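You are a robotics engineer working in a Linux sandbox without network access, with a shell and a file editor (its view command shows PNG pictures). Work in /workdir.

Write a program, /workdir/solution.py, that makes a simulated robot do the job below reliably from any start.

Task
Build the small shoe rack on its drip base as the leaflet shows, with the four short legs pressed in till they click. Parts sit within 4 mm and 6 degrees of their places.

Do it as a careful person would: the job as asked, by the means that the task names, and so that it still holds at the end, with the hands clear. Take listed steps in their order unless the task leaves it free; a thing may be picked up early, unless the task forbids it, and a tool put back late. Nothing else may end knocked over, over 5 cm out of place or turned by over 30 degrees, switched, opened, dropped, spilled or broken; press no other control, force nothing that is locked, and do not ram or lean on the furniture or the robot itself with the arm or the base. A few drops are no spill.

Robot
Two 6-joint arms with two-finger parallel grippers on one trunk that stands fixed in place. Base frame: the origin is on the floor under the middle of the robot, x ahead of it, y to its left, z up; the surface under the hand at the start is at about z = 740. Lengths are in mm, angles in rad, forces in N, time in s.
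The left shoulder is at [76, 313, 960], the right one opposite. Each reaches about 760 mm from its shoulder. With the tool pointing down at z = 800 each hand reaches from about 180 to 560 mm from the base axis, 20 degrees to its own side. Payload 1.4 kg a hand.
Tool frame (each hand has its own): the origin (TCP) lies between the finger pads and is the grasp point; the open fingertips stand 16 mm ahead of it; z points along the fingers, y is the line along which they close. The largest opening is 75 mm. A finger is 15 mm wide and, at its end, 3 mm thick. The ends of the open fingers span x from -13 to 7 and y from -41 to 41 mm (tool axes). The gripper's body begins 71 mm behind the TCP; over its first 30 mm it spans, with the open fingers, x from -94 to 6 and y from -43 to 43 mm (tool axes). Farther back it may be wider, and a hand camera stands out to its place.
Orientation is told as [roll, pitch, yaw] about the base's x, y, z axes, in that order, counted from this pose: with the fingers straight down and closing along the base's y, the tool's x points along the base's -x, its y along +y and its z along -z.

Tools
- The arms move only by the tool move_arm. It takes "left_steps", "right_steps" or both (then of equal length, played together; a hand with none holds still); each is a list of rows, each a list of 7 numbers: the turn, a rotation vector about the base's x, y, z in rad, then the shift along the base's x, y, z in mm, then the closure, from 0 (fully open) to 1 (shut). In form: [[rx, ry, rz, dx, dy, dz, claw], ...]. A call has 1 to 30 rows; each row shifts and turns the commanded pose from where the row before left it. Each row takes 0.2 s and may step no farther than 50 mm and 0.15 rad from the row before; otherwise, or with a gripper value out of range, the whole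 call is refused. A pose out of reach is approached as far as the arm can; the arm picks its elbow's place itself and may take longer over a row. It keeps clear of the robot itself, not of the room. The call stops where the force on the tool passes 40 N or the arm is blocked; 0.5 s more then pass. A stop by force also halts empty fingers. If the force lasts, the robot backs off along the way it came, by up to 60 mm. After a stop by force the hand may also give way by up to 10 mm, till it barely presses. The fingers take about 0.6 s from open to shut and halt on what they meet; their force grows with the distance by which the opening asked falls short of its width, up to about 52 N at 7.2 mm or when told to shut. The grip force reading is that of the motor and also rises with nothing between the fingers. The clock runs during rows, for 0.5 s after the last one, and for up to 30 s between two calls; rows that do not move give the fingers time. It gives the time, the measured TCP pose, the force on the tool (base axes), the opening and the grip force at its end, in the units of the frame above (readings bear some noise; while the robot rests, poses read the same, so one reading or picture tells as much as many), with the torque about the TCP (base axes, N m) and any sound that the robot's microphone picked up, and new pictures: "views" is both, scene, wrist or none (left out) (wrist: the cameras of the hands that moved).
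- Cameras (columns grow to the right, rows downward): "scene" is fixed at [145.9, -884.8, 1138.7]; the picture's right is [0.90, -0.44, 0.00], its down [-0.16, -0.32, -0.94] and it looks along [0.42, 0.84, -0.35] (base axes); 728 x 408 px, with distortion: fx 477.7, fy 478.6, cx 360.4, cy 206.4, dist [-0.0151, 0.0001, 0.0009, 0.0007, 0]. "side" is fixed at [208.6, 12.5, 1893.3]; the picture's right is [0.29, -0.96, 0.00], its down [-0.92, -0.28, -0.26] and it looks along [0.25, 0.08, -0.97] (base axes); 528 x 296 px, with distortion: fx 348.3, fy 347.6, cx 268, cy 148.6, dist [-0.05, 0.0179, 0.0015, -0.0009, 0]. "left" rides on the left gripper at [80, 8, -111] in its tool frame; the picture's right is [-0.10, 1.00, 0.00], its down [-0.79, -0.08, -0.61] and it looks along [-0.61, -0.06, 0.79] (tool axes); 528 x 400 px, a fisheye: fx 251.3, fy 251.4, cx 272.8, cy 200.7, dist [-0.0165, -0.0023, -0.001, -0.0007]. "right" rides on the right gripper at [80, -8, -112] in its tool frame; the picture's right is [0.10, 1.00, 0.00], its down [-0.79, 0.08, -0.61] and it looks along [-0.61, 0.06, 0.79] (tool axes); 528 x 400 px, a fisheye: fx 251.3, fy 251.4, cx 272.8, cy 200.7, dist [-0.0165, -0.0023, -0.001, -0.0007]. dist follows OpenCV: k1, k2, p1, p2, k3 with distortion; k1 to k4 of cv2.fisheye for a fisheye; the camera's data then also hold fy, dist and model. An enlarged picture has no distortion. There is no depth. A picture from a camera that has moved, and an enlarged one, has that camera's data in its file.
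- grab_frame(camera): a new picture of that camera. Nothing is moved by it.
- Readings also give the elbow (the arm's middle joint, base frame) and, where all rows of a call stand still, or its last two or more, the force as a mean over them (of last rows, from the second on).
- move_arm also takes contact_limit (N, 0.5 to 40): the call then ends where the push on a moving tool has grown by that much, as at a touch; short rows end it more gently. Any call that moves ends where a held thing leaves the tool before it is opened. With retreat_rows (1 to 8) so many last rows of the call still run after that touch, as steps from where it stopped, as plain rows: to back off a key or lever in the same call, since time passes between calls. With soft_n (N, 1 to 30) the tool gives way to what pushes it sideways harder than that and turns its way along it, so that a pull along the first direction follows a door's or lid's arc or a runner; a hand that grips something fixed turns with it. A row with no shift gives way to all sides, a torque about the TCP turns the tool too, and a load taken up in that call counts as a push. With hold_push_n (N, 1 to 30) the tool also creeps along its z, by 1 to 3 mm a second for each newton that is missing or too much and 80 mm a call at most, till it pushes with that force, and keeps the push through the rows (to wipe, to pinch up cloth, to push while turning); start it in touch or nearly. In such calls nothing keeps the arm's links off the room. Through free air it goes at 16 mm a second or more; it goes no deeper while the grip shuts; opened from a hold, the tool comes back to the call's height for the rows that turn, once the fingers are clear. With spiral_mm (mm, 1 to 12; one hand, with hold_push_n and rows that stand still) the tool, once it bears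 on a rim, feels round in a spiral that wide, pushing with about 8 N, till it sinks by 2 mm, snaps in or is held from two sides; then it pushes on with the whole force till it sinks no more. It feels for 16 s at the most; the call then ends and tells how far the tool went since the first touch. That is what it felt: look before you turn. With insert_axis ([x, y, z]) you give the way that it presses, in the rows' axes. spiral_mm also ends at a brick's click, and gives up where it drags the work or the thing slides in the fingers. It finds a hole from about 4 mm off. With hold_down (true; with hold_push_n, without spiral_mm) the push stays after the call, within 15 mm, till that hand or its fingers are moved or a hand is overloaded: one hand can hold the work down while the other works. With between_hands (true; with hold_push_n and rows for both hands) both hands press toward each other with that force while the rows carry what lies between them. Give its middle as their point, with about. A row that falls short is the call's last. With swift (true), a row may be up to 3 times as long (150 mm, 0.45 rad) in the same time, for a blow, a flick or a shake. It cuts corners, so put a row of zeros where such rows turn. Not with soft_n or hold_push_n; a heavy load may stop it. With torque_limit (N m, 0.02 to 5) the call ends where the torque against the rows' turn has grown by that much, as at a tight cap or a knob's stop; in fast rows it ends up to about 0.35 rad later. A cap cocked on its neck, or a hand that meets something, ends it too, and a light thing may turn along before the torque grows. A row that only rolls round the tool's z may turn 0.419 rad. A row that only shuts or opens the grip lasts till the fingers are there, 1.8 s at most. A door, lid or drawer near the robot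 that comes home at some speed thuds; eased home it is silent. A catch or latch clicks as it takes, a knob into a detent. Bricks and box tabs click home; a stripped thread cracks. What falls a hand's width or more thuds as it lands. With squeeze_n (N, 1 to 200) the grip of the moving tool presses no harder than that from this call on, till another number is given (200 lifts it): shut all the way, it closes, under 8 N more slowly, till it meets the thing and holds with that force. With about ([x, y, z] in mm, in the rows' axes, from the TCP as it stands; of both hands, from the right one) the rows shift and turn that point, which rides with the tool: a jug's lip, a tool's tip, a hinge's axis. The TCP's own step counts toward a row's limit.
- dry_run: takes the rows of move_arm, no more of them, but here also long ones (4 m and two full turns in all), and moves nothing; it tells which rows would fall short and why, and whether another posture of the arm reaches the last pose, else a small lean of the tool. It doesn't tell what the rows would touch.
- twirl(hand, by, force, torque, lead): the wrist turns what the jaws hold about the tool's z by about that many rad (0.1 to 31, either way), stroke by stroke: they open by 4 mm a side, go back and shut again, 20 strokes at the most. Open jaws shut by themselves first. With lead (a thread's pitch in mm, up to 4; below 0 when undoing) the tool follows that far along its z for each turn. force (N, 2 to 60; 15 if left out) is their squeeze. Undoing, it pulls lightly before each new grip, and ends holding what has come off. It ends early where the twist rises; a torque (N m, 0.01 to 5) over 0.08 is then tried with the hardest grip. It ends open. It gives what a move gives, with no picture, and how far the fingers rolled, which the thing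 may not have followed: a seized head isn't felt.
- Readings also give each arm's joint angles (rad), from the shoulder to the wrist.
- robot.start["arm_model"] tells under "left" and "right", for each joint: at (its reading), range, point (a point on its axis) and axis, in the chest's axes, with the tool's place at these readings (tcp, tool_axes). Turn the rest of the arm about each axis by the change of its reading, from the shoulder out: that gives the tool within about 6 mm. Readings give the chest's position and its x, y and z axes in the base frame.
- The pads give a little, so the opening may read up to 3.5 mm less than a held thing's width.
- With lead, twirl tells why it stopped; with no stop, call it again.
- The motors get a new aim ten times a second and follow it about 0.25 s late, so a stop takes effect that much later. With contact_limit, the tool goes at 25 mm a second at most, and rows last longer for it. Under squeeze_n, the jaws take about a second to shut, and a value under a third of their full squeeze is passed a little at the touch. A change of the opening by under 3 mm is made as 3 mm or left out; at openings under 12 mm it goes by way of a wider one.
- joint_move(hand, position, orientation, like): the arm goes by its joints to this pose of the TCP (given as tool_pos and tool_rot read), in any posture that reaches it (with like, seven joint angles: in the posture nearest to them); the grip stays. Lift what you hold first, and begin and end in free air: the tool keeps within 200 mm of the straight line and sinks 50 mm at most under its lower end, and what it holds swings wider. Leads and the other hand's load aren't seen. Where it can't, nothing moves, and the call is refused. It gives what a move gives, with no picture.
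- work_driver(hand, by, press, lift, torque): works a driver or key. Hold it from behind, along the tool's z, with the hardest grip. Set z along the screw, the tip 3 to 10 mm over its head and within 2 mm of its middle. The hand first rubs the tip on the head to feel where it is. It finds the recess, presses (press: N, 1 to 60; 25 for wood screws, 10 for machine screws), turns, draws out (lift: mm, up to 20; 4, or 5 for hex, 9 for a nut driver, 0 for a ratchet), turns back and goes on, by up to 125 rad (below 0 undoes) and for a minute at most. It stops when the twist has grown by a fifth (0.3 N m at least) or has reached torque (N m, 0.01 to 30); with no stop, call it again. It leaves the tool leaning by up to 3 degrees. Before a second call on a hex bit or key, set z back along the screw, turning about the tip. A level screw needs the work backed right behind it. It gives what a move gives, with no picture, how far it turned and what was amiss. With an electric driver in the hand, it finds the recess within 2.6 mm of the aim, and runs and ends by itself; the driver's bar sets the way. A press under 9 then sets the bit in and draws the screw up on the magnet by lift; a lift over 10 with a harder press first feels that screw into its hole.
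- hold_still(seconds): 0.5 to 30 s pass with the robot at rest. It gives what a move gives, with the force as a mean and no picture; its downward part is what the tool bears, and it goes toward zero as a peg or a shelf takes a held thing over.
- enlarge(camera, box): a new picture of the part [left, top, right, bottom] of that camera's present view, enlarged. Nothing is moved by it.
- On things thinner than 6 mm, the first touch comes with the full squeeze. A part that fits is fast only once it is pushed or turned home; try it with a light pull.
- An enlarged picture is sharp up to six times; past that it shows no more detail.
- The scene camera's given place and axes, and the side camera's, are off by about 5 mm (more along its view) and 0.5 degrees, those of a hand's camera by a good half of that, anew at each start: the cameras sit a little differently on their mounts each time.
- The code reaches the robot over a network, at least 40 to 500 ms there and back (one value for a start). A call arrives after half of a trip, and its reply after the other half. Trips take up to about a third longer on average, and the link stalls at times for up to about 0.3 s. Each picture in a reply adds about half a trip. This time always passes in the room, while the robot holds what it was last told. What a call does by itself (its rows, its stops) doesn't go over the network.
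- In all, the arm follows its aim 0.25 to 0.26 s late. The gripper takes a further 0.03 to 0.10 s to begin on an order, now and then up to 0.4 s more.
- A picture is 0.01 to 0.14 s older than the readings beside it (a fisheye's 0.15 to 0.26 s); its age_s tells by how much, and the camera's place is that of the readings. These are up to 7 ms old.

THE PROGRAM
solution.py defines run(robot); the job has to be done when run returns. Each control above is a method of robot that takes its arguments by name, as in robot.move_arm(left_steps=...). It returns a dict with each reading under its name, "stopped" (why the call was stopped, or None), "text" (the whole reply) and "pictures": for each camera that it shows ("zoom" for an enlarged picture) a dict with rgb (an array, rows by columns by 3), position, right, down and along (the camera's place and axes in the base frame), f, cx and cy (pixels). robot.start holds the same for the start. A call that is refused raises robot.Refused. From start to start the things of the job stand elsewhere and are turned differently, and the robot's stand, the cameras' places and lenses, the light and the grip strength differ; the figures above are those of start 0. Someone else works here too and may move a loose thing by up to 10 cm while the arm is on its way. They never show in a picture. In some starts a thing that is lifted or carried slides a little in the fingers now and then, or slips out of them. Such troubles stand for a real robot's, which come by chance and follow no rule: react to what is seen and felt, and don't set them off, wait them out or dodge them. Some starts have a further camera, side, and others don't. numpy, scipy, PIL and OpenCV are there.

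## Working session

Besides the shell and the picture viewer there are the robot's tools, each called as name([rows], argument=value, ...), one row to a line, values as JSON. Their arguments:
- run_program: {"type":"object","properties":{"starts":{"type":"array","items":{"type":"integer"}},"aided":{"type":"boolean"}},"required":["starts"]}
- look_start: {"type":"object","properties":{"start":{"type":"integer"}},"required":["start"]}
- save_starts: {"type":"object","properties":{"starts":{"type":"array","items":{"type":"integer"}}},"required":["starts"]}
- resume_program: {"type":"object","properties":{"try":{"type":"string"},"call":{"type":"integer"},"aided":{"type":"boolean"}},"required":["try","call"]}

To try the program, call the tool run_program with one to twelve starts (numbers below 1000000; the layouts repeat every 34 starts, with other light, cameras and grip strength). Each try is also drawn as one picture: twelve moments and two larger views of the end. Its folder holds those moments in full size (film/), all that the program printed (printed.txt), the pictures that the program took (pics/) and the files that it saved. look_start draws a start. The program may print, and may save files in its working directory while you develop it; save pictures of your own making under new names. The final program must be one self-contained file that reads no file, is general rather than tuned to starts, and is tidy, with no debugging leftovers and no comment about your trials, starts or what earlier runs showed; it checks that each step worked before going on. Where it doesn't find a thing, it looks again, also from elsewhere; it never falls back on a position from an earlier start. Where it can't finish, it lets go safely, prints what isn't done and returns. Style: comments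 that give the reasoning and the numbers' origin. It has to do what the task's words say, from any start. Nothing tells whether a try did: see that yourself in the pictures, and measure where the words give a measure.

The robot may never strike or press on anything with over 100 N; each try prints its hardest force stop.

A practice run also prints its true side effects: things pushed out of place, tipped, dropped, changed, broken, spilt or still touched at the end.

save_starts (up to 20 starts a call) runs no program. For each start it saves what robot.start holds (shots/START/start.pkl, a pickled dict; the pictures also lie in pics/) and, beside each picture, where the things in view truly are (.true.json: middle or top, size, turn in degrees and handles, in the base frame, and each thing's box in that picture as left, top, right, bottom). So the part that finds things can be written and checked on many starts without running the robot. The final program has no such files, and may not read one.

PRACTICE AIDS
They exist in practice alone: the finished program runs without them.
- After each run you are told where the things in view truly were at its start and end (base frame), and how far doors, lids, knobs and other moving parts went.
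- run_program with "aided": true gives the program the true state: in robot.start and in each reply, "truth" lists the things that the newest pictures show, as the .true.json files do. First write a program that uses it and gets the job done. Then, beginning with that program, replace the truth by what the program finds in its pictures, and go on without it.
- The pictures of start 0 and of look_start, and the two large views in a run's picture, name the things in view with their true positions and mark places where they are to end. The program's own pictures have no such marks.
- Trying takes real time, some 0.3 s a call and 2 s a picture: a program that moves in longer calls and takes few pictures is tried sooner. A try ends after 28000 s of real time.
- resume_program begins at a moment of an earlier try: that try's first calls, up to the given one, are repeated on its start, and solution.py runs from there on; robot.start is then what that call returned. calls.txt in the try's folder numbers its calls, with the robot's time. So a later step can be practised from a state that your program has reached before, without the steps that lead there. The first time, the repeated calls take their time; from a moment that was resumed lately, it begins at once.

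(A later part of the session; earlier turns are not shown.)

```bash
cd /workdir; cat src/f_scene.py
```

```text
# ------------------------------------------------------------------------------------------------
# The table: what stands on it, where to look at it from, and how to get about over it.
# ------------------------------------------------------------------------------------------------
STANDING = spread(0.7, 0.7, 0, 0, 0, 0.2)  # a thing on the table, from one look to the next
NEW = spread(6, 9, 0, 0, 0, 3)             # a thing that was found by its colour
WHOLE_TABLE = np.array([[170, -660], [960, 660]])  # what the hands can reach of it, and a little more
FITS, GONE = 0.57, 0.41  # share of a thing's edges that is found: about 0.7 in the right place, 0.2 elsewhere


def kit():
    """The things that are sought beside the base, each with what stands in it, all about the origin."""
    def make(kind, parent=None, rel=None, sigma=None):
        return Body(kind, SHAPES[kind], parent, on_table(0, 0, 0) if rel is None else rel, sigma)

    holder, rest, leaflet = make("holder"), make("rest"), make("leaflet")
    parts = [make(kind, holder, shift(HOLDER_ROWS[kind], y, HOLDER_FLOOR), spread(0.3, 0.3, 0, 1, 1, 0))
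             for kind in ("leg", "post") for y in np.linspace(-SOCKET_Y, SOCKET_Y, 4)]
    parts += [make("handle", holder, shift(x, 0, HOLDER_FLOOR), spread(0.5, 0.5, 0, 0, 1, 0.3)) for x in HOLDER_ROWS["handle"]]
    rods = [make("rod", rest, shift((k - 2.5) * ROD_PITCH, 0, 23), spread(0.5, 1.5, 0, 0, 0, 0.1)) for k in range(6)]
    card = make("card", leaflet, pose(rot_y(29.7 * DEG), [0, 0, 46]))
    return [[holder] + parts, [rest] + rods] + [[make("bar")] for _ in range(4)] + [[leaflet, card]]


def lookouts(side):
    """Joint angles, well inside their ranges, at which the camera faces the table."""
    q = np.random.default_rng(0).uniform([-1.4, -0.9, 0.8, -0.6, -0.9, -1.7], [0.6, 1.0, 2.7, 1.38, 0.9, 1.7], (40000, 6))
    q[:, 0] *= SIDE[side]
    eyes = np.concatenate([forward(part, side) @ MOUNT[side] for part in np.split(q, 10)])
    clear = eyes[:, :3, :3] @ unit([0, -0.4, 1])  # the middle of the picture's part above the fingers
    x, y, z = eyes[:, :3, 3].T
    q = q[(clear[:, 2] < -0.25) & (x > 150) & (y * SIDE[side] > -120) & (z > TABLE + 130)]
    return q[stand_gap(q) > 30]


def parked(arm):
    """Joint angles with the hand high up and off to its own side."""
    k = SIDE[arm.side]
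    return inverse(pose(aim(k * 10 * DEG, 30 * DEG), [350, k * 430, 1060]), arm.side)


class Table:
    surveyed = False

    def __init__(self, robot):
        self.robot, self.things, self.base = robot, [], None
        self.arms = [Arm(robot, side) for side in SIDE]
        self.lookouts = {arm: lookouts(arm.side) for arm in self.arms}

    def other(self, arm):
        return self.arms[arm is self.arms[0]]

    def obstacles(self, *but):
        return [b for b in self.things if b not in but and b.chain()[-1].kind != "hand"]

    def roots(self):
        """The things that stand on the table by themselves, and whose edges are fitted."""
        return [b for b in self.things if b.parent is None and b.sigma.any()]

    def family(self, body):
        return [b for b in self.things if body in b.chain()]

    # -- getting about ---------------------------------------------------------------------------
    def route(self, arm, T, opening=None):
        return plan_route(arm, arm.calibration.joints(T), self.obstacles(), self.other(arm), opening)

    def go(self, arm, T, opening=None):
        """Takes the tool to T by a free way. If there is none, the other arm first makes room."""
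        if opening is not None:
            arm.set_opening(opening)
        corners, other = self.route(arm, T), self.other(arm)
        if corners is None and not other.held:
            self.park(other)
            corners = self.route(arm, T)
        if corners is None:
            raise Trouble(f"no free way for the {arm.side} arm")
        arm.follow(eased(arm, corners), rest=2)

    def park(self, arm):
        corners = self.route(arm, arm.calibration.true(parked(arm))) if norm(arm.q - parked(arm)) > 0.15 else None
        if corners is not None:
            arm.follow(eased(arm, corners), rest=2)

    # -- looking ---------------------------------------------------------------------------------
    def screens(self, arm, *own):
        """Gives what may hide things from this arm's camera: all things, and the other arm as it is now."""
        other = self.other(arm)
        arms = [Body("arm", Balls(other.balls(other.q[None], loaded=False)[0])), *own]
        return lambda: arms + [b for b in self.things if b.kind not in ("rest", "unknown")]

    def known(self):
        """The lines (a, b, c: a x + b y + c < 0 inside) around all things, once all are found."""
        if self.surveyed:
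            return ConvexHull(np.concatenate([b.corners()[:, :2] for b in self.roots()])).equations

    def picture(self, arm, points=None):
        """A new picture of this arm's camera; with points, an enlarged one of the room around them."""
        if points is None:
            picture = self.robot.grab_frame(camera=arm.side)["pictures"][arm.side]
        else:  # the 528 px span 170 mm or more: on a finer scale the shapes' own errors would show
            c = apply(inv(arm.eye.pose), points)
            pixels = arm.view.pixels(c)
            half = max(np.ptp(pixels, axis=0).max() / 2 + 12, np.clip(arm.view.focal[0] * 85 / norm(c).mean(), 44, 70))
            middle = np.clip((pixels.min(0) + pixels.max(0)) / 2, half, arm.view.size - half)
            box = np.r_[middle - half, middle + half].astype(int).tolist()
            picture = self.robot.enlarge(camera=arm.side, box=box)["pictures"]["zoom"]
        return View(picture, arm.eye, self.screens(arm, arm.hand), self.known())

    def look(self, arms, focus=(), close=None):
        """Fits the hands, what they hold and the things in `focus` to new pictures. `close` gives sets of
        points of which enlarged pictures are taken as well. Returns, for each thing of which enough shows,
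        the share of its edges that lie where they should."""
        fresh, views = [arm for arm in arms if not arm.has_looked or close is None], []
        before = {root: root.corners() for root in self.roots()}
        for arm in fresh:
            arm.view = self.picture(arm)
            views.append(arm.view)
            self.orient(arm)
        views += self.close_ups(arms, close()) if close else []
        for arm in arms:
            own = [view for view in views if view.eye is arm.eye]
            if any(view is not arm.view for view in own):
                locate(own, outlined(self.obstacles()), [arm.hand], tries=0)
        loose = list(focus) + [arm.grip for arm in arms if arm.held]
        for body in loose:
            if body.kind == "bar" and body.parent is None and len(views) > 1:
                self.face_bar(body, views)
            self.fit_one(views, body)
        for arm in arms:
            if arm.held and len(arms) > 1:  # the other camera sees what this one can't tell
                locate(views, outlined(self.things), [arm.hand], tries=2)
                self.fit_one(views, arm.grip)
                hit, total = tally([view for view in views if view.eye is not arm.eye], [arm.held])
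                if hit < (FITS + 0.05) * total:
                    self.widen(views, outlined(self.things), arm.hand, 2.5)
                locate(views, outlined(self.things), [arm.hand, arm.grip], tries=0, catch=9)
        shares = self.fit(arms, fresh, views, loose)
        for root, corners in before.items():
            if norm(root.corners() - corners).max() > 22:
                raise Trouble(f"the {root.kind} stands elsewhere than it seemed")
        return shares

    def close_ups(self, arms, sets):
        """Enlarged pictures of sets of points, best by a camera whose hand holds nothing; one does for all
        sets if they lie within 120 px."""
        views = []
        for arm in sorted(arms, key=lambda arm: arm.held is not None):
            able = [arm.view.sees(points, self.things).all() and off_axis(arm, points) < 0.8 for points in sets]
            mine, sets = ([points for points, can in zip(sets, able) if can == want] for want in (True, False))
            if mine and np.ptp(arm.view.pixels(apply(inv(arm.eye.pose), np.concatenate(mine))), axis=0).max() < 120:
                mine = [np.concatenate(mine)]
            views += [self.picture(arm, points) for points in mine]
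        return views

    def widen(self, views, shown, body, factor):
        """Seeks a body that fits badly farther around its home, and keeps the result if it is clearly better."""
        near, sigma, (hit, total) = body.rel, body.sigma, tally(views, shown)
        body.rel, body.sigma = body.home, sigma * factor
        locate(views, shown, [body], tries=4, blur=6)
        locate(views, shown, [body], tries=2)
        better, of = tally(views, shown)
        self.note_find(body, 'wide', hit, total, better / (of + 1e-9))
        if better - GONE * of > hit - GONE * total + max(6, 0.03 * total):
            body.home = near = body.rel
        body.rel, body.sigma = near, sigma

    def fit_one(self, views, body):
        """Fits one thing by itself. A held one that doesn't fit nearby may have slid in the fingers."""
        shown = outlined(self.family(body))
        locate(views, shown, [body], tries=2)
        hit, total = tally(views, shown)
        if body.kind == "grip" and hit < (FITS - 0.05) * total:
            self.widen(views, shown, body, np.array([4, 1, 4, 1, 4, 1]))
        if body.kind == "grip" and shown[0].kind == "rod":  # only its ends tell where it lies along its length
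            along = np.r_[shown[0].rel[:3, 1] / body.sigma[:3], 0, 0, 0]
            take_best(samples(views, shown), [body], [d * along for d in np.arange(-15, 16, 1.5)], 4, (2.0, 1.2))

    def orient(self, arm):
        """Fits the hand to its picture. A thing that isn't where it was is sought in the same picture."""
        world = outlined(self.obstacles())
        locate([arm.view], world, [arm.hand], blur=6 if arm.hand.sigma[3:].max() > 2 * DEG else 3)
        hit, total = tally([arm.view], world)
        if hit < FITS * total:
            self.widen([arm.view], world, arm.hand, 2.5)
        score = agreement(samples([arm.view], world))
        for root in self.roots():
            hit, total = sum((score.get(b, 0) for b in self.family(root)), np.zeros(2))
            if total > 25 and hit < GONE * total and self.find(arm.view, self.family(root), around(root.pose), 0.55):
                arm.hand.rel = arm.hand.home
                locate([arm.view], world, [arm.hand, root])

    def fit(self, arms, fresh, views, loose):
        """The last fit of a look, of everything at once. The arms with a fresh picture learn from it."""
        things = outlined(self.things)
        free = [arm.hand for arm in arms] + list(dict.fromkeys(loose + self.roots()))
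        covariance = np.linalg.inv(locate(views, things, free, tries=0, rounds=2))
        own = {body: covariance[6 * k:6 * k + 6, 6 * k:6 * k + 6] for k, body in enumerate(free)}
        for arm in arms:
            hit, total = tally([arm.view], outlined(self.obstacles()))
            self.note_find(arm.hand, 'fit', hit, total, 0)
            if arm in fresh and hit > GONE * total:
                arm.calibration.add(arm.q, arm.pose, own[arm.hand] * np.outer(arm.hand.sigma, arm.hand.sigma))
            arm.has_looked = True
        score = agreement(samples(views, things))
        for body in self.roots():
            hit, total = sum((score.get(b, 0) for b in self.family(body)), np.zeros(2))
            shrink = np.clip(np.sqrt(np.diag(own[body])), 0.5, 1) if hit > FITS * total > 50 else 1
            body.put(None, body.rel, np.maximum(body.sigma * shrink, STANDING))
        for arm in self.arms:
            arm.grip.home = arm.grip.rel
        return {body: hit / total for body, (hit, total) in score.items() if total > 6}

    def lookout(self, arm, points, worth, field=0.92):
        """The tool pose, well clear of all else, from which the points are best seen within `field` rad of
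        the camera's axis, with its worth. worth(places) gives that of each point from each camera place."""
        q, other = self.lookouts[arm], self.other(arm)
        eyes = arm.calibration.true(q) @ arm.eye.rel
        value = worth(eyes[:, :3, 3]) * np.exp(-0.04 * norm(q - arm.q))[:, None]
        for part in np.array_split(np.arange(len(q)), 8):
            value[part] *= in_sight((points - eyes[part, None, :3, 3]) @ eyes[part, :3, :3], field)
        best = np.argsort(-value.sum(1))[:min(1200, value.any(1).sum())]
        balls = arm.balls(q[best], 0) + [0, 0, 0, 30]
        best = best[clearance(balls, self.obstacles(), other.balls(other.q[None])[0]) > 10][:80]
        screens = self.screens(arm)()
        total, k = max(((value[k] @ ~hidden(eyes[k, :3, 3], points, screens), k) for k in best), default=(0, 0))
        return total, arm.calibration.true(q[k])

    # -- finding ---------------------------------------------------------------------------------
    def sightings(self, view, family, region):
        """Where a thing, with what stands in it, fits a view, the best place first. Gives for each the worth,
        the colour's score, whether the edges of all its parts fit, and the pose."""
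        root, results = family[0], []
        before, self.things = (self.things, root.rel, root.sigma), list(dict.fromkeys(self.things + family))
        root.rel = on_table(0, 0, 0)
        for score, T in scan(view, family, region, 6):
            root.put(None, T @ on_table(0, 0, 0), NEW)
            locate([view], outlined(family), [root], rounds=1)
            found = agreement(samples([view], outlined(family))).values()
            hit, total = sum(found, np.zeros(2))
            self.note_find(root, score, hit, total, min((h / t for h, t in found if t > 10), default=0))
            if hit > (GONE + 0.05) * total > 12:
                fits = hit > FITS * total and all(h > GONE * t for h, t in found if t > 10)
                fits &= root.kind != "leaflet" or score > 0.8  # its print is full of edges
                results.append((hit / (total + 15) + 0.4 * score, score, fits, root.rel))
        self.things = before[0]
        root.put(None, *before[1:])
        return sorted(results, key=lambda r: -r[0])

    def find(self, view, family, region, colour=0.0):
        """Takes a thing into the known ones where it fits a view well, if it does anywhere in the region."""
        for _, score, fits, T in self.sightings(view, family, region):
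            if fits and score > colour:
                self.things = list(dict.fromkeys(self.things + family))
                family[0].put(None, T, NEW)
                family[0].facing = 0
                return True
        return False

    def note_find(self, *a):
        pass

    def face_bar(self, bar, views):
        """Tells to which side a bar's pockets open, by fitting it both ways round. Earlier looks count too."""
        start, sigma, results = bar.rel, bar.sigma, []
        for yaw, earlier in ((0, bar.facing), (np.pi, 0)):
            bar.put(None, start @ pose(rot_z(yaw)), NEW / 2)
            locate(views, [bar], [bar], tries=2)
            hit, total = tally(views, [bar])
            results.append((hit - 0.5 * total + earlier, bar.rel))
        self.note_find(bar, 'face', results[0][0], results[1][0], bar.facing)
        bar.put(None, max(results, key=lambda r: r[0])[1], sigma)
        bar.facing = abs(results[0][0] - results[1][0])

    def recentre(self):
        """The first picture sets the things' axes no better than that hand's readings. This moves all things
        together, over the table, to where the looks of both arms agree best with their readings."""
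        both = [(arm.calibration, arm.calibration.sway()) for arm in self.arms]
        change = -np.linalg.solve(sum(A.T @ c.inverse @ A for c, A in both), sum(A.T @ c.weights for c, A in both))
        for body in self.obstacles():
            if body.parent is None:
                body.put(None, pose(rot_z(change[2]), [*change[:2], 0]) @ body.rel, body.sigma)
        for arm in self.arms:
            arm.calibration.follow_room(change)
            arm.reckon()

    def anchor(self, arm):
        """An arm's first look may be 6 degrees off. It is fitted to the base, which can't be mistaken."""
        base, view = Body("base", SHAPES["base"], None, on_table(0, 0, 0)), View(arm.view.lens, arm.eye, lambda: [arm.hand])
        for score, T in scan(view, [base], WHOLE_TABLE, 1):
            base.put(None, T @ base.rel, 8 * NEW)
            view.screens = lambda: [arm.hand, base]
            refine(samples([view], [base]), [base, arm.hand], 18, (9, 7, 5, 4, 3, 2))
            locate([view], [base], [base, arm.hand], tries=0, rounds=3)
            hit, total = tally([view], [base])
            self.note_find(base, score, hit, total, 0)
            if hit > FITS * total > 70:
                if self.base is None:
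                    self.base = base
                    self.things.append(base)
                    base.put(None, base.rel, STANDING)
                twin = max(base.pose @ TWINS["base"], key=lambda T: T[:3, 0] @ self.base.pose[:3, 0])
                arm.hand.rel = self.base.pose @ inv(twin) @ arm.pose
                return True
        arm.reckon()
        return False

    def go_look(self, arms, points, weights, past, field=0.92):
        """Takes a picture of the points, and if possible of the base, from a place unlike the past ones."""
        if self.base:
            corners = apply(self.base.pose, np.mgrid[-180:181:180, -95:96:95, 20:21].reshape(3, -1).T)
            points = np.r_[points, corners]
            weights = np.r_[weights / weights.sum(), np.full(9, 0.03 if arms[0].calibration.looks else 1)]
            field = np.r_[np.full(len(points) - 9, field), np.full(9, 0.92)]

        def worth(eyes):
            return weights * overlook(eyes, points) * np.clip(cdist(eyes, past).min(1, keepdims=True) / 80, 0.1, 1)

        (total, T), arm = max(((self.lookout(arm, points, worth, field), arm) for arm in arms), key=lambda r: r[0][0])
        if total > 0:
            self.go(arm, T, opening=0)
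        arm.view = self.picture(arm)
        past.append(arm.eye.pose[:3, 3])
        return arm

    def confirm(self, family, T, past):
        """Has a close look at a place where a thing seemed to be. Returns the arm that looked."""
        root = family[0]
        root.put(None, T, NEW)
        points = np.concatenate([b.corners() for b in outlined(family)])
        arm = self.go_look(self.arms, points, np.ones(len(points)), past, 0.65 if root.kind == "bar" else 0.85)
        self.orient(arm)
        views = [arm.view]
        if self.find(arm.view, family, around(T, 50)) and root.kind == "bar":
            views.append(self.picture(arm, root.corners()))
            self.face_bar(root, views)
            hit, total = tally(views, [root])
            self.note_find(root, 'confirm', hit, total, 0)
            if hit < (FITS + 0.05) * total:
                self.things.remove(root)
        self.fit([arm], [arm], views, [])
        return arm

    def seek(self, wanted, middle, width):
        """Looks at the spots seen the least, with each arm in turn, and follows up what shows there, till all
        wanted things are found. They are likeliest within `width` of `middle`. A place that was looked at in
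        vain counts for less."""
        spots = np.mgrid[200:800:50, -600:601:50, TABLE + 20:TABLE + 21].reshape(3, -1).T
        need = np.exp(-0.5 * (norm(spots[:, :2] - middle) / width) ** 2) + 0.01
        leads, tried, past, turns = [], [], [np.zeros(3)], itertools.cycle(self.arms)
        for _ in range(12 + 3 * len(wanted)):
            first = {family[0].kind: family for family in wanted[::-1]}
            leads = [(worth * 0.65 ** sum(k == kind and alike(T, U) for k, U in tried), worth, kind, T)
                     for _, worth, kind, T in leads if kind in first and not any(covers(b, T) for b in self.roots())]
            best = max(leads, key=lambda lead: lead[0], default=[0])
            if best[0] > 0.55 and all(arm.calibration.looks for arm in self.arms):
                tried.append(best[2:])
                arm = self.confirm(first[best[2]], best[3], past)
            else:
                arm = self.go_look([next(turns)], spots, need, past)
                if not (arm.calibration.looks or self.anchor(arm)):
                    continue
                self.orient(arm)
                self.fit([arm], [arm], [arm.view], [])
            for family in wanted:  # the leaflet is only to be kept clear of, and needs no close look
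                if family[0].kind == "leaflet" and family[0] not in self.things:
                    self.find(arm.view, family, WHOLE_TABLE)
            wanted = [family for family in wanted if family[0] not in self.things]
            if not wanted:
                return
            need *= 1 - 0.8 * arm.view.sees(spots, self.things) * overlook(arm.eye.pose[None, :3, 3], spots)[0]
            for kind, family in {family[0].kind: family for family in wanted}.items():
                found = self.sightings(arm.view, family, WHOLE_TABLE)
                leads += [(0, worth, kind, T) for k, (worth, _, _, T) in enumerate(found)
                          if not any(alike(T, better[3]) for better in found[:k])]
        if wanted[0][0].kind != "leaflet":
            raise Trouble(f"the {wanted[0][0].kind if self.base else 'base'} can't be found")

    def survey(self):
        """Finds all things. Till then the hands keep over the posts' height, and off the leaflet's side."""
        unknown = Body("unknown", block_shape(([150, -900, 0], [1200, 900, 140]), ([560, -900, 0], [1200, 900, 270])),
                       None, on_table(0, 0, 0))
        self.things = [unknown]
        self.seek(kit(), [500, 0], 260)
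        self.things.remove(unknown)
        self.recentre()
        self.surveyed = True


def outlined(bodies):
    return [b for b in bodies if len(b.shape.edges)]


def around(T, distance=125):
    """The region near a pose; by default, where a thing may be that someone has moved by up to 10 cm."""
    return T[:2, 3] + [[-distance], [distance]]


def covers(body, T):
    """Whether a pose's origin lies over or under the body, or within 10 mm of that."""
    place = (inv(body.pose) @ T)[:2, 3]
    return ((place > body.shape.low[:2] - 10) & (place < body.shape.high[:2] + 10)).all()


def alike(A, B):
    """Whether two long things at these poses would stand in each other's way, one along the other."""
    across, along = abs((inv(A) @ B)[:2, 3])
    return across < 24 and along < 130 and abs(wrap(yaw_of(A) - yaw_of(B), np.pi)) < 30 * DEG


def off_axis(arm, points):
    """The angle from the axis of the arm's camera to the middle of the points."""
    return np.arccos(unit(apply(inv(arm.eye.pose), points).mean(0))[2])


def in_sight(c, field):
    """Which points, in the camera's axes, show well: off the picture's border and the shut fingers."""
    across, down = np.moveaxis(unit(c[..., :2]) * np.arctan2(norm(c[..., :2]), c[..., 2])[..., None], -1, 0)
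    return (np.hypot(across, down) < field) & (abs(down) < 0.72) & (down < 0.9 * np.maximum(abs(across) - 0.15, 0) - 0.2)


def overlook(eyes, spots):
    """How well (0 to 1) each spot on the table is seen from each place: from near, and from above."""
    distance = cdist(eyes, spots)
    steep = (eyes[:, 2:] - spots[:, 2]) / distance
    return np.clip((750 - distance) / 300, 0, 1) * np.clip((steep - 0.35) / 0.35, 0, 1)
```

```bash
cd /workdir; cat src/g_job.py
```

```text
# ------------------------------------------------------------------------------------------------
# The job.
# ------------------------------------------------------------------------------------------------
BASE_SEAT, BAR_DEPTH = 8.0, 20.0
RISE = {"leg": LEG - BAR_DEPTH, "post": POST - BAR_DEPTH, "bar": POCKET_FLOOR}  # to the seat of the next part
HANDOVER = 3.0  # its cost, beside those of postures and gaps
IN_PADS = spread(2, 0.3, 2, 0.4, 2, 0.4), spread(5, 0.3, 5, 0.4, 2, 0.4)  # a held part can shift and turn only along the pads
NUDGED = spread(2, 2, 0, 0, 0, 1)         # a thing on the table that is about to be picked from
DEPTH = {"leg": BOSS_TOP - BASE_SEAT, "post": BAR_DEPTH, "handle": BAR_DEPTH, "bar": BAR_DEPTH, "rod": 12.0}
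TIPS = {"leg": [[0, 0, 0]], "post": [[0, 0, 0]], "rod": [[0, -SOCKET_X, 0], [0, SOCKET_X, 0]],
        "bar": [[0, -SOCKET_Y, 0], [0, SOCKET_Y, 0]], "handle": [[0, -SOCKET_Y, 0], [0, SOCKET_Y, 0]]}
PLAY = {"leg": spread(0.2, 0.2, 0.5, 0.7, 0.7, 0), "post": spread(0.6, 0.6, 0.5, 1.5, 1.5, 0),
        "bar": spread(1.5, 1.5, 0.7, 0.7, 1.5, 0.7), "rod": spread(1, 2, 0.7, 0.3, 0, 0.3),
        "handle": spread(1.5, 1.5, 0.7, 0.7, 2, 0.7)}
# A rod has only 2 mm of play at each end. So it comes down with one end low and 5 mm short of its wall,
# slides up to that wall, and only then is its other end lowered.
SLANT = pose(rot_x(-3 * DEG))
WAY_IN = {kind: [shift(0, 0, depth + 8), shift(0, 0, depth - 9)] for kind, depth in DEPTH.items()}
WAY_IN["rod"] = [shift(0, -5, 28) @ SLANT, shift(0, -5, 12) @ SLANT, shift(0, 2.5, 12) @ SLANT, shift(0, 2, 4)]


class Missing(Trouble):
    def __init__(self, body):
        super().__init__(f"the {body.kind} isn't where it was")
        self.body = body


class Slot:
    """A place in the rack. It follows the parts that carry it, as they were last seen."""

    def __init__(self, kind, base, x, y, under=()):
        self.kind, self.base, self.x, self.y, self.under, self.part = kind, base, x, y, under, None
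        self.z = under[0].z + RISE[under[0].kind] + ROD_R * (kind == "rod") if under else TABLE + BASE_SEAT

    @property
    def carriers(self):
        return [slot.part for slot in self.under]

    def pose(self):
        base, under = self.base.pose, [slot.part.pose if slot.part else slot.pose() for slot in self.under]
        if self.kind == "leg":
            return base @ shift(self.x, self.y, BASE_SEAT)
        if self.kind in ("post", "handle"):
            y = self.y * np.sign(under[0][:3, 1] @ base[:3, 1])
            return pose(rot_z(yaw_of(under[0])), [*apply(under[0], [0, y, RISE["bar"]])[:2], self.z])
        if self.kind == "bar":  # its pockets face the middle
            ends = np.array([apply(T, [0, 0, RISE[self.under[0].kind] + BAR_DEPTH]) for T in under])
            along = -np.sign(self.x) * base[:3, 1]
        else:
            ends = np.array([apply(T, [0, self.y * np.sign(T[:3, 1] @ base[:3, 1]), POCKET_FLOOR + ROD_R]) for T in under])
            along = base[:3, 0]
        along = (ends[1] - ends[0]) * np.sign((ends[1] - ends[0]) @ along)
        return pose(rot_z(np.arctan2(-along[0], along[1])), [*ends.mean(0)[:2], self.z])


def rack_slots(base):
    """All places, as the leaflet's steps 2 to 8."""
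    ends, sides = (-SOCKET_X, SOCKET_X), (-SOCKET_Y, SOCKET_Y)
    pegs = [Slot("leg", base, x, y) for x in ends for y in sides]
    steps = [pegs]
    for tier in range(2):
        bars = [Slot("bar", base, x, 0, [peg for peg in pegs if peg.x == x]) for x in ends]
        rods = [Slot("rod", base, 0, y, bars) for y in (-POCKET_PITCH, 0, POCKET_PITCH)]
        pegs = [Slot("post", base, bar.x, y, [bar]) for bar in bars for y in sides]
        steps += [bars, rods, [Slot("handle", base, bar.x, 0, [bar]) for bar in bars] if tier else pegs]
    return steps


class Job(Table):
    def __init__(self, robot):
        super().__init__(robot)
        self.steps, self.tried = [], []  # the slots, and the picks that were tried for the present one

    def stand_off(self, arm, T):
        """The nearest pose above or behind T that is well clear of all things, with a free line to T.
        The less the arm is known there, the more room it keeps."""
        other, results = self.other(arm), []
        room = min(10 + 2.5 * norm(arm.calibration.doubt(arm.calibration.joints(T))[:3]), FAR)
        for direction in (EZ, -T[:3, 2], unit(EZ - T[:3, 2]), unit(-T[:3, 2] * [1, 1, 0] + 0.2 * EZ)):
            line = np.array([shift(*(d * direction)) @ T for d in range(0, 121, 8)])
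            q = arm.calibration.joints(line)
            gaps = clearance(arm.balls(q, loaded=False), self.obstacles(), other.balls(other.q[None])[0])
            cost = posture_cost(q)
            for k in range(3, len(line)):
                results.append((cost[k] - min(gaps[1:k].min(), 6) - min(gaps[k], room) / 2 + 0.1 * k, len(results), line[k]))
        return min(results)[2]

    # -- picking ---------------------------------------------------------------------------------
    def grasp(self, arm, part, twin, grip):
        kind, other, root = part.kind, self.other(arm), part.chain()[-1]

        def goal():
            return part.pose @ twin @ grip

        def gate():
            return goal() @ shift(0, 0, -45) if other.held is part else self.stand_off(arm, goal())

        self.go(arm, gate(), opening=WIDTH[kind] + 2 * MARGIN)
        for _ in range(3):  # a look that corrects much has started far off, and is checked by another
            before = inv(arm.pose) @ goal()
            if other.held is part:
                shares = self.look([arm], [other.hand])
            else:
                root.sigma = np.maximum(root.sigma, NUDGED * (root is not self.base))
                shares = self.look([arm], list(dict.fromkeys([root, part])), lambda: [part.corners()] * (kind == "bar"))
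            if shares.get(part, 0) < GONE - 0.05:
                raise Missing(part)
            change, T = norm((inv(arm.pose) @ goal() - before)[:3, 3]), gate()
            arm.line(T, step=6)
            arm.settle(T, within=1.5, tries=2)
            if change < 7:
                break
        arm.enter(goal())
        arm.settle(goal(), within=1.2, tries=2)
        arm.set_opening(0)
        if abs(arm.width - WIDTH[kind] + 1.5) > 3.5:
            arm.set_opening(WIDTH[kind] + 2 * MARGIN)
            raise Trouble(f"the fingers missed the {kind}")
        slip = untwist(inv(arm.pose) @ part.pose @ twin @ grip) * [1, 0, 1, 0, 1, 0]
        arm.grip.put(arm.hand, twist(slip), IN_PADS[kind == 'rod'])
        part.put(arm.grip, inv(grip), np.zeros(6))
        arm.held, other.held = part, None

    def let_go(self, arm, parent, place, sigma):
        """Opens the fingers on a part that is supported at `place`, and takes the hand away."""
        part = arm.held
        arm.relax()
        arm.held = None
        part.put(parent, place if parent is None else inv(parent.pose) @ place, sigma)
        arm.set_opening(WIDTH[part.kind] + 2 * MARGIN)
        arm.line(self.stand_off(arm, arm.pose), step=6)

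    def pick(self, arm, part, k):
        """Lifts a part by its grip number k, unless the hand has it already."""
        if arm.held is not part:
            grip = GRIPS[part.kind][0][k]
            twin = inv(part.pose) @ reach_table(arm, part.kind, part.pose, grip[None], self.obstacles())[1][0]
            self.tried.append((arm, part, grip))
            self.park(self.other(arm))
            self.grasp(arm, part, twin, grip)
            arm.line(raised(arm.pose, LIFT[part.kind]), step=5)
            self.tried.pop()

    def hand_over(self, giver, meeting, twin, grip):
        part, taker = giver.held, self.other(giver)
        self.go(giver, meeting)
        self.grasp(taker, part, twin, grip)
        giver.set_opening(WIDTH[part.kind] + 2 * MARGIN)
        giver.line(giver.pose @ shift(0, 0, -45))
        self.park(giver)

    # -- placing ---------------------------------------------------------------------------------
    def watch(self, arm, points, past):
        """A camera can't tell distance well, so the other arm comes to look at the points from across
        this one's line of sight. Returns the arms that look."""
        watcher, eye = self.other(arm), arm.eye.pose
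        blind, urgent = unit((points - eye[:3, 3]) * [1, 1, 0]), 1.5 - 0.5 * in_sight(apply(inv(eye), points), 0.9)

        def worth(eyes):
            rays = points - eyes[:, None]
            across, steep = abs(np.cross(unit(rays * [1, 1, 0]), blind)[..., 2]), -unit(rays)[..., 2]
            return (urgent * (0.2 + across) * np.clip(steep / 0.35, 0, 1) * np.clip((0.95 - steep) / 0.25, 0.3, 1)
                    / np.maximum(norm(rays), 200) * np.clip(cdist(eyes, past).min(1, keepdims=True) / 80, 0.1, 1))

        for _ in range(3):
            total, T = self.lookout(watcher, points, worth, 0.7)
            past.append((T @ watcher.eye.rel)[:3, 3])
            if total > 0 and self.route(watcher, T, 0) is not None:
                self.go(watcher, T, opening=0)
                return [arm, watcher]
        return [arm]

    def insert(self, arm, slot, twin):
        """Brings the held part into its slot, such that it has the pose slot.pose() @ twin there."""
        part, kind, past = arm.held, slot.kind, [np.zeros(3)]
        tips, way_in = np.array(TIPS[kind], float), WAY_IN[kind]

        def tool(place):
            return slot.pose() @ place @ twin @ inv(arm.grip.rel @ part.rel)

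        def offsets():
            return apply(inv(slot.pose()) @ part.pose @ inv(twin), tips) - tips

        def ends():
            return [apply(slot.pose(), tip + [[0, 0, DEPTH[kind] - 12], [0, 0, DEPTH[kind] + 22]]) for tip in tips]

        self.go(arm, tool(raised(way_in[0], 6)))
        for _ in range(4):
            arm.shake(tool(raised(way_in[0], 6)))
            lookers = self.watch(arm, apply(slot.pose(), tips + [0, 0, DEPTH[kind] + 5]), past)
            for _ in range(3):  # a look that corrects much has started far off, and is checked by another
                before = offsets()
                self.check_hold(arm, self.look(lookers, slot.carriers, ends), slot)
                change = norm((offsets() - before)[:, :2]).max()
                self.note_look(kind, before, offsets())
                arm.line(tool(way_in[0]), step=4)
                arm.settle(tool(way_in[0]), apply(arm.grip.rel @ part.rel @ inv(twin), tips))
                if change < 3:
                    break
            arm.clicked = False
            for place in way_in[1:]:
                arm.line(tool(place), step=2, learn=0)
            if offsets()[:, 2].max() < DEPTH[kind] - 4:
                arm.line(tool(shift(0, 0, -2)), step=3, learn=0)
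            for push in (3,) if kind == "rod" else (3, 5, 7):  # wriggling lets the chamfers lead the hand
                height = offsets()[:, 2].mean()
                arm.shake(tool(shift(0, 0, max(height - 3, 0))), (0, 0, -push), learn=0, size=0.7 if kind == "rod" else 1)
                if offsets()[:, 2].mean() < 1 and height < 3.5:
                    break
            if kind == "leg" and offsets()[0, 2] < 10:
                self.press(arm)
            elif offsets()[:, 2].mean() > 2:
                self.look(lookers, slot.carriers, ends)
            self.note_look('in', offsets(), offsets())
            if arm.clicked if kind == "leg" else offsets()[:, 2].max() < 7:
                break
            arm.relax()
            arm.line(raised(arm.pose, way_in[0][2, 3] + 6 - offsets()[:, 2].mean()), step=4)
        else:
            raise Trouble(f"the {kind} doesn't go in")
        slot.part = part
        self.let_go(arm, self.base, slot.pose(), PLAY[kind])
        if kind != "leg":
            self.verify([slot], lookers, ends)

    def press(self, arm):
        """Pushes a leg home. It clicks at 7 to 15 N; from about 25 N on the arm counts as blocked."""
        for push in (10, 14, 18, 21, 24):
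            if not arm.clicked:
                try:
                    arm.line(arm.pose, force=(0, 0, -push), learn=0, rest=3)
                except Trouble:
                    return

    def check_hold(self, arm, shares, slot):
        if shares.get(arm.held, 1) < GONE - 0.1:
            raise Trouble(f"the {slot.kind} doesn't show in the fingers")
        for body in slot.carriers or [self.base]:
            if shares.get(body, 1) < GONE - 0.1:
                raise Missing(body)

    def verify(self, slots, arms, close=None):
        """Looks whether the parts sit in these slots. One that doesn't is taken as loose again."""
        for slot in slots:
            slot.part.sigma = PLAY[slot.kind] + spread(0, 0, 2, 0.7 * (len(TIPS[slot.kind]) > 1), 0, 0)
        shares = self.look(arms, list(dict.fromkeys(b for slot in slots for b in slot.carriers + [slot.part])), close)
        for slot in slots:
            part, tips = slot.part, np.array(TIPS[slot.kind], float)
            off = apply(inv(slot.pose()) @ part.pose, tips) - tips
            part.sigma = PLAY[slot.kind]
            self.note_look('PLACED ' + slot.kind + f' {shares.get(part, -1):.2f}', off, off)
            if shares.get(part, 1) < GONE - 0.05 or off[:, 2].max() > 3.5:
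                slot.part, part.home = None, part.rel
                raise Trouble(f"the {slot.kind} doesn't sit in its place")

    def note_look(self, *a):
        pass

    # -- choosing --------------------------------------------------------------------------------
    def pick_costs(self, parts):
        """For each arm and part, what each grip costs. A part in a hand is the only choice, as it is held.
        A pick that went wrong makes that part dearer, and more so the like grips of the same hand."""
        costs = {}
        for arm in self.arms:
            if arm.held:
                same = abs(GRIPS[arm.held.kind][0] - inv(arm.held.rel)).max((1, 2)) < 1e-3
                return {(arm, arm.held): np.where(same, 0, np.inf)}
        for arm, part in itertools.product(self.arms, parts):
            grips = GRIPS[part.kind][0]
            costs[arm, part] = reach_table(arm, part.kind, part.pose, grips, self.obstacles())[0] + sum(
                1.5 + 3 * (a is arm) * (grips[:, :3, 2] @ grip[:3, 2] > 0.96) for a, p, grip in self.tried if p is part)
        return costs

    def fetch(self, slot):
        """Gets a part into a hand that can bring it to the slot, in the easiest way. Returns that arm."""
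        kind, (grips, liking), bodies = slot.kind, GRIPS[slot.kind], self.obstacles()
        used = [s.part for step in self.steps for s in step]
        parts = [b for b in bodies if b.kind == kind and b not in used]
        astray = [b for b in parts if b.parent is self.base]  # one that sits badly is in the way of any other
        here = self.pick_costs(astray or parts)
        there = {arm: reach_table(arm, kind, slot.pose(), grips, [b for b in bodies if b not in astray])[0] + liking
                 for arm in self.arms}
        plans = [(cost[k] + there[arm][k], arm, part, k, None) for (arm, part), cost in here.items()
                 for k in [np.argmin(cost + there[arm])]]
        if min(p[0] for p in plans) > 6 and kind != "bar":
            firsts, dislike = {}, liking + crowding(kind)
            for cost, arm, part, k in sorted(((c, arm, part, k) for (arm, part), cost in here.items()
                                              for k, c in enumerate(cost) if c < np.inf), key=lambda p: p[0] + dislike[p[3]]):
                firsts.setdefault((arm, k), (cost + liking[k] + HANDOVER, part))
            for (arm, k), (cost, part) in list(firsts.items())[:8]:
                more, *handover = plan_handover(arm, self.other(arm), kind, grips[k], there[self.other(arm)], bodies)
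                plans.append((cost + more, arm, part, k, handover))
        cost, arm, part, k, handover = min(plans, key=lambda p: p[0])
        if (cost > 9 if kind == "bar" else cost == np.inf) and self.restage(here, there, cost - 2):
            return self.fetch(slot)
        self.note(kind, cost, arm.side, grips[k], tuple(handover) if handover else None)
        if cost == np.inf:
            raise Trouble(f"no hand can bring a {kind} to its place")
        self.pick(arm, part, k)
        if handover:
            self.hand_over(arm, *handover)
        return self.other(arm) if handover else arm

    def fill(self, slot):
        arm = self.fetch(slot)
        (cost,), (place,) = reach_table(arm, slot.kind, slot.pose(), inv(arm.held.rel)[None], self.obstacles())
        if cost == np.inf:
            raise Trouble(f"the {slot.kind} can't be brought to its place as it is held")
        self.insert(arm, slot, inv(slot.pose()) @ place)

    def note(self, *a):
        pass

    # -- making room -----------------------------------------------------------------------------
    def free_spots(self, part, bodies):
        """Places on the table, well clear of the bodies, where a part may be stood."""
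        front = min(b.corners()[:, 0].min() for b in self.roots()) + 4  # the table is known to reach this far
        spots = np.array([raised(on_table(x, y, yaw * DEG), -part.shape.low[2]) for x in np.arange(front, 620, 25)
                          for y in range(-425, 426, 25) for yaw in range(0, 360, 15)])
        spots = spots[placed(spots, part.shape.balls)[:, :, 0].min(1) >= front]
        return spots[side_gap(spots, part.shape.balls[::2], [b for b in bodies if b.parent is None]) > 18]

    def restage(self, here, there=None, limit=np.inf, keep_clear=()):
        """Stands one of the parts in `here` somewhere else on the table, such that taking it from there to a
        place whose grips cost `there` costs less than the limit. Tells whether that could be done."""
        results = []
        for part in {part for _, part in here}:
            kind, (grips, liking) = part.kind, GRIPS[part.kind]
            bodies = self.obstacles(part) + list(keep_clear)
            spots = self.free_spots(part, bodies)
            before = {arm: cost + liking for (arm, p), cost in here.items() if p is part}
            after = there or {arm: liking for arm in self.arms}

            def rough(costs):
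                return np.min([(posture_cost(inverse(spots[:, None] @ grips[best], arm.side)) + cost[best]).min(1)
                               for arm, cost in costs.items() for best in [np.argsort(cost)[:24:2]]], 0)

            total = rough(before) + rough(after)
            for spot in spots[[k for k in np.argsort(total)[:240:12] if total[k] < np.inf]]:
                at = {arm: reach_table(arm, kind, spot, grips, bodies) for arm in self.arms}
                onward = min((at[arm][0] + after[arm]).min() for arm in self.arms)
                results += [(cost[k] + at[arm][0][k] + onward, arm, part, k, spot, at[arm][1][k]) for arm, cost in before.items()
                            for k in [np.argmin(cost + at[arm][0])] if onward < limit]
        cost, arm, part, k, spot, place = min(results, key=lambda r: r[0], default=(np.inf,) * 6)
        if cost < np.inf:
            self.note("restage " + part.kind, cost, arm.side, GRIPS[part.kind][0][k], spot)
            self.pick(arm, part, k)
            self.stand(arm, spot, inv(spot) @ place)
        return cost < np.inf

    def stand(self, arm, spot, twin):
        part = arm.held

        def tool(height):
            return raised(spot, height) @ twin @ inv(arm.grip.rel @ part.rel)

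        self.go(arm, tool(36))
        self.look([arm])
        arm.line(tool(8), step=5)
        arm.settle(tool(8), within=2)
        arm.line(tool(-3), step=2.5, learn=0)
        now = part.pose @ inv(twin)
        self.let_go(arm, None, pose(rot_z(yaw_of(now)), [*now[:2, 3], spot[2, 3]]), NUDGED)
        self.look([arm], [part])

    def within_reach(self, T, limit):
        """Whether each slot could be reached at a cost under the limit, were the base at T."""
        slots = sorted(sum(rack_slots(Body("base", rel=T)), []), key=lambda s: (s.kind != "bar", -s.pose()[0, 3]))
        return all(any((reach_table(arm, s.kind, s.pose(), GRIPS[s.kind][0])[0] + GRIPS[s.kind][1]).min() < limit
                       for arm in self.arms) for s in slots)

    def plan_drag(self, path, bodies):
        """The cost, arm and grip for sliding the base through these poses."""
        (grips, liking), plans = GRIPS["base"], [(np.inf, None, None)]
        for arm in self.arms:
            q = np.array([arm.calibration.joints(T @ grips, 2) for T in path])
            cost = posture_cost(q).mean(0) + liking
            for k in np.argsort(cost)[:20]:
                balls = arm.balls(q[:, k], WIDTH["base"] + 2 * MARGIN)
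                gap = min(clearance(balls, bodies).min() - 4, clearance(balls[:1], [self.base])[0])
                plans.append((cost[k] + gap_cost(gap), arm, grips[k]))
        return min(plans, key=lambda p: p[0])

    def bring_near(self):
        """Slides the empty base, as little as will do, to where all its slots are within easy reach.
        A bar that is in the way is stood aside instead; the next call then goes on."""
        base, shares = self.base, np.linspace(0, 1, 9)
        moves = np.array([[x, y, 0, 0, 0, yaw * DEG] for x in range(-200, 1, 20) for y in range(-100, 101, 25)
                          for yaw in range(-90, 91, 10)])
        paths = moved(np.tile(base.pose, (len(moves) * 9, 1, 1)), (moves[:, None] * shares[:, None]).reshape(-1, 6))
        rim, blocked = base.shape.edges[::7, :4] * [1, 1, 1, 0], {}
        for body in self.obstacles(base):
            if body.parent is None:  # the fingers need 18 mm between the base and a bar
                gaps = side_gap(paths, rim, [body]).reshape(-1, 9)
                blocked[body] = (gaps < np.minimum(gaps[:, :1] - 2 + 20 * shares, 18)).any(1)
        effort = norm(moves[:, :2]) + 180 * abs(moves[:, 5]) + sum(
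            np.where(rows, 150 if body.kind == "bar" else np.inf, 0) for body, rows in blocked.items())
        for k in np.argsort(effort)[:np.isfinite(effort).sum()]:
            path, bars = paths[9 * k:9 * k + 9], [body for body, rows in blocked.items() if rows[k]]
            if not self.within_reach(path[-1], 0.6):
                continue
            cost, arm, grip = self.plan_drag(path, self.obstacles(base, *bars))
            if cost < 5 and not bars:
                self.note("drag", cost, arm.side, grip, path[-1])
                self.park(self.other(arm))
                self.grasp(arm, base, np.eye(4), grip)
                for T in path[2::2]:
                    arm.line(T @ inv(arm.grip.rel @ base.rel), step=5)
                self.let_go(arm, None, on_table(*base.pose[:2, 3], yaw_of(base.pose)), NEW)
                self.look([arm], [base])
                return True
            room = [Body("", base.shape, rel=T) for T in path] + [Body("", SHAPES["rack"], rel=path[-1])]
            if cost < 5 and self.restage(self.pick_costs(bars), keep_clear=room):
                return True
        return False

    # -- the whole -------------------------------------------------------------------------------
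    def recover(self, trouble):
        """Brings both arms into free air after a step went wrong, and seeks what has gone missing."""
        for arm in self.arms:
            arm.relax()
            if arm.held is self.base:
                self.let_go(arm, None, on_table(*self.base.pose[:2, 3], yaw_of(self.base.pose)), NEW)
            if arm.held and arm.width < WIDTH[arm.held.kind] - 5:
                trouble, part, arm.held = Missing(arm.held), arm.held, None
                part.put(None, part.pose, NEW)
            if clearance(arm.balls(arm.q[None]), self.obstacles())[0] < 6:
                arm.line(raised(arm.pose, 30) if arm.held else self.stand_off(arm, arm.pose), step=5)
        if isinstance(trouble, Missing):
            root = trouble.body.chain()[-1]
            if root.kind in ("bar", "holder", "rest"):
                family, T = self.family(root), root.pose
                self.things = [b for b in self.things if b not in family]
                self.seek([family], T[:2, 3], 80)

    def empty_slots(self):
        """In the leaflet's order; within a step, the far ones first, so that none is reached for over another."""
        return [slot for step in self.steps for slot in sorted(step, key=lambda s: -s.pose()[0, 3]) if slot.part is None]

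    def next_step(self):
        bare = not any(slot.part for slot in self.steps[0])
        if not (bare and not self.within_reach(self.base.pose, 1.0) and self.bring_near()):
            self.fill(self.empty_slots()[0])

    def build(self):
        """Goes on till all slots are filled. After a step that went wrong it recovers and tries anew."""
        self.steps, trouble = self.steps or rack_slots(self.base), None
        while self.empty_slots():
            left, self.tried = len(self.empty_slots()), []
            for _ in range(12):
                try:
                    if trouble:
                        self.recover(trouble)
                    trouble = None
                    self.next_step()
                except Trouble as new:
                    print("TROUBLE", new)
                    trouble = new
                if len(self.empty_slots()) < left:
                    break
            else:
                raise Trouble(str(trouble or "the base can't be brought near"))

    def finish(self):
        """Sets down what the hands still hold, and takes them out of the way."""
        for arm in self.arms:
            for _ in range(3):
                try:
                    self.recover(None)
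                    if arm.held and not self.restage(self.pick_costs([])):
                        self.stand(arm, raised(arm.held.pose, TABLE - arm.held.corners()[:, 2].min()), np.eye(4))
                    self.park(arm)
                    break
                except Trouble as trouble:
                    print(f"While leaving: {trouble}.")


def run(robot):
    job = Job(robot)
    try:
        job.survey()
        job.build()
    except Trouble as trouble:
        left = [slot.kind for slot in job.empty_slots()] if job.steps else ["all parts"]
        print(f"The rack isn't finished: {trouble}. Still to be placed: {', '.join(left)}.")
    job.finish()
```

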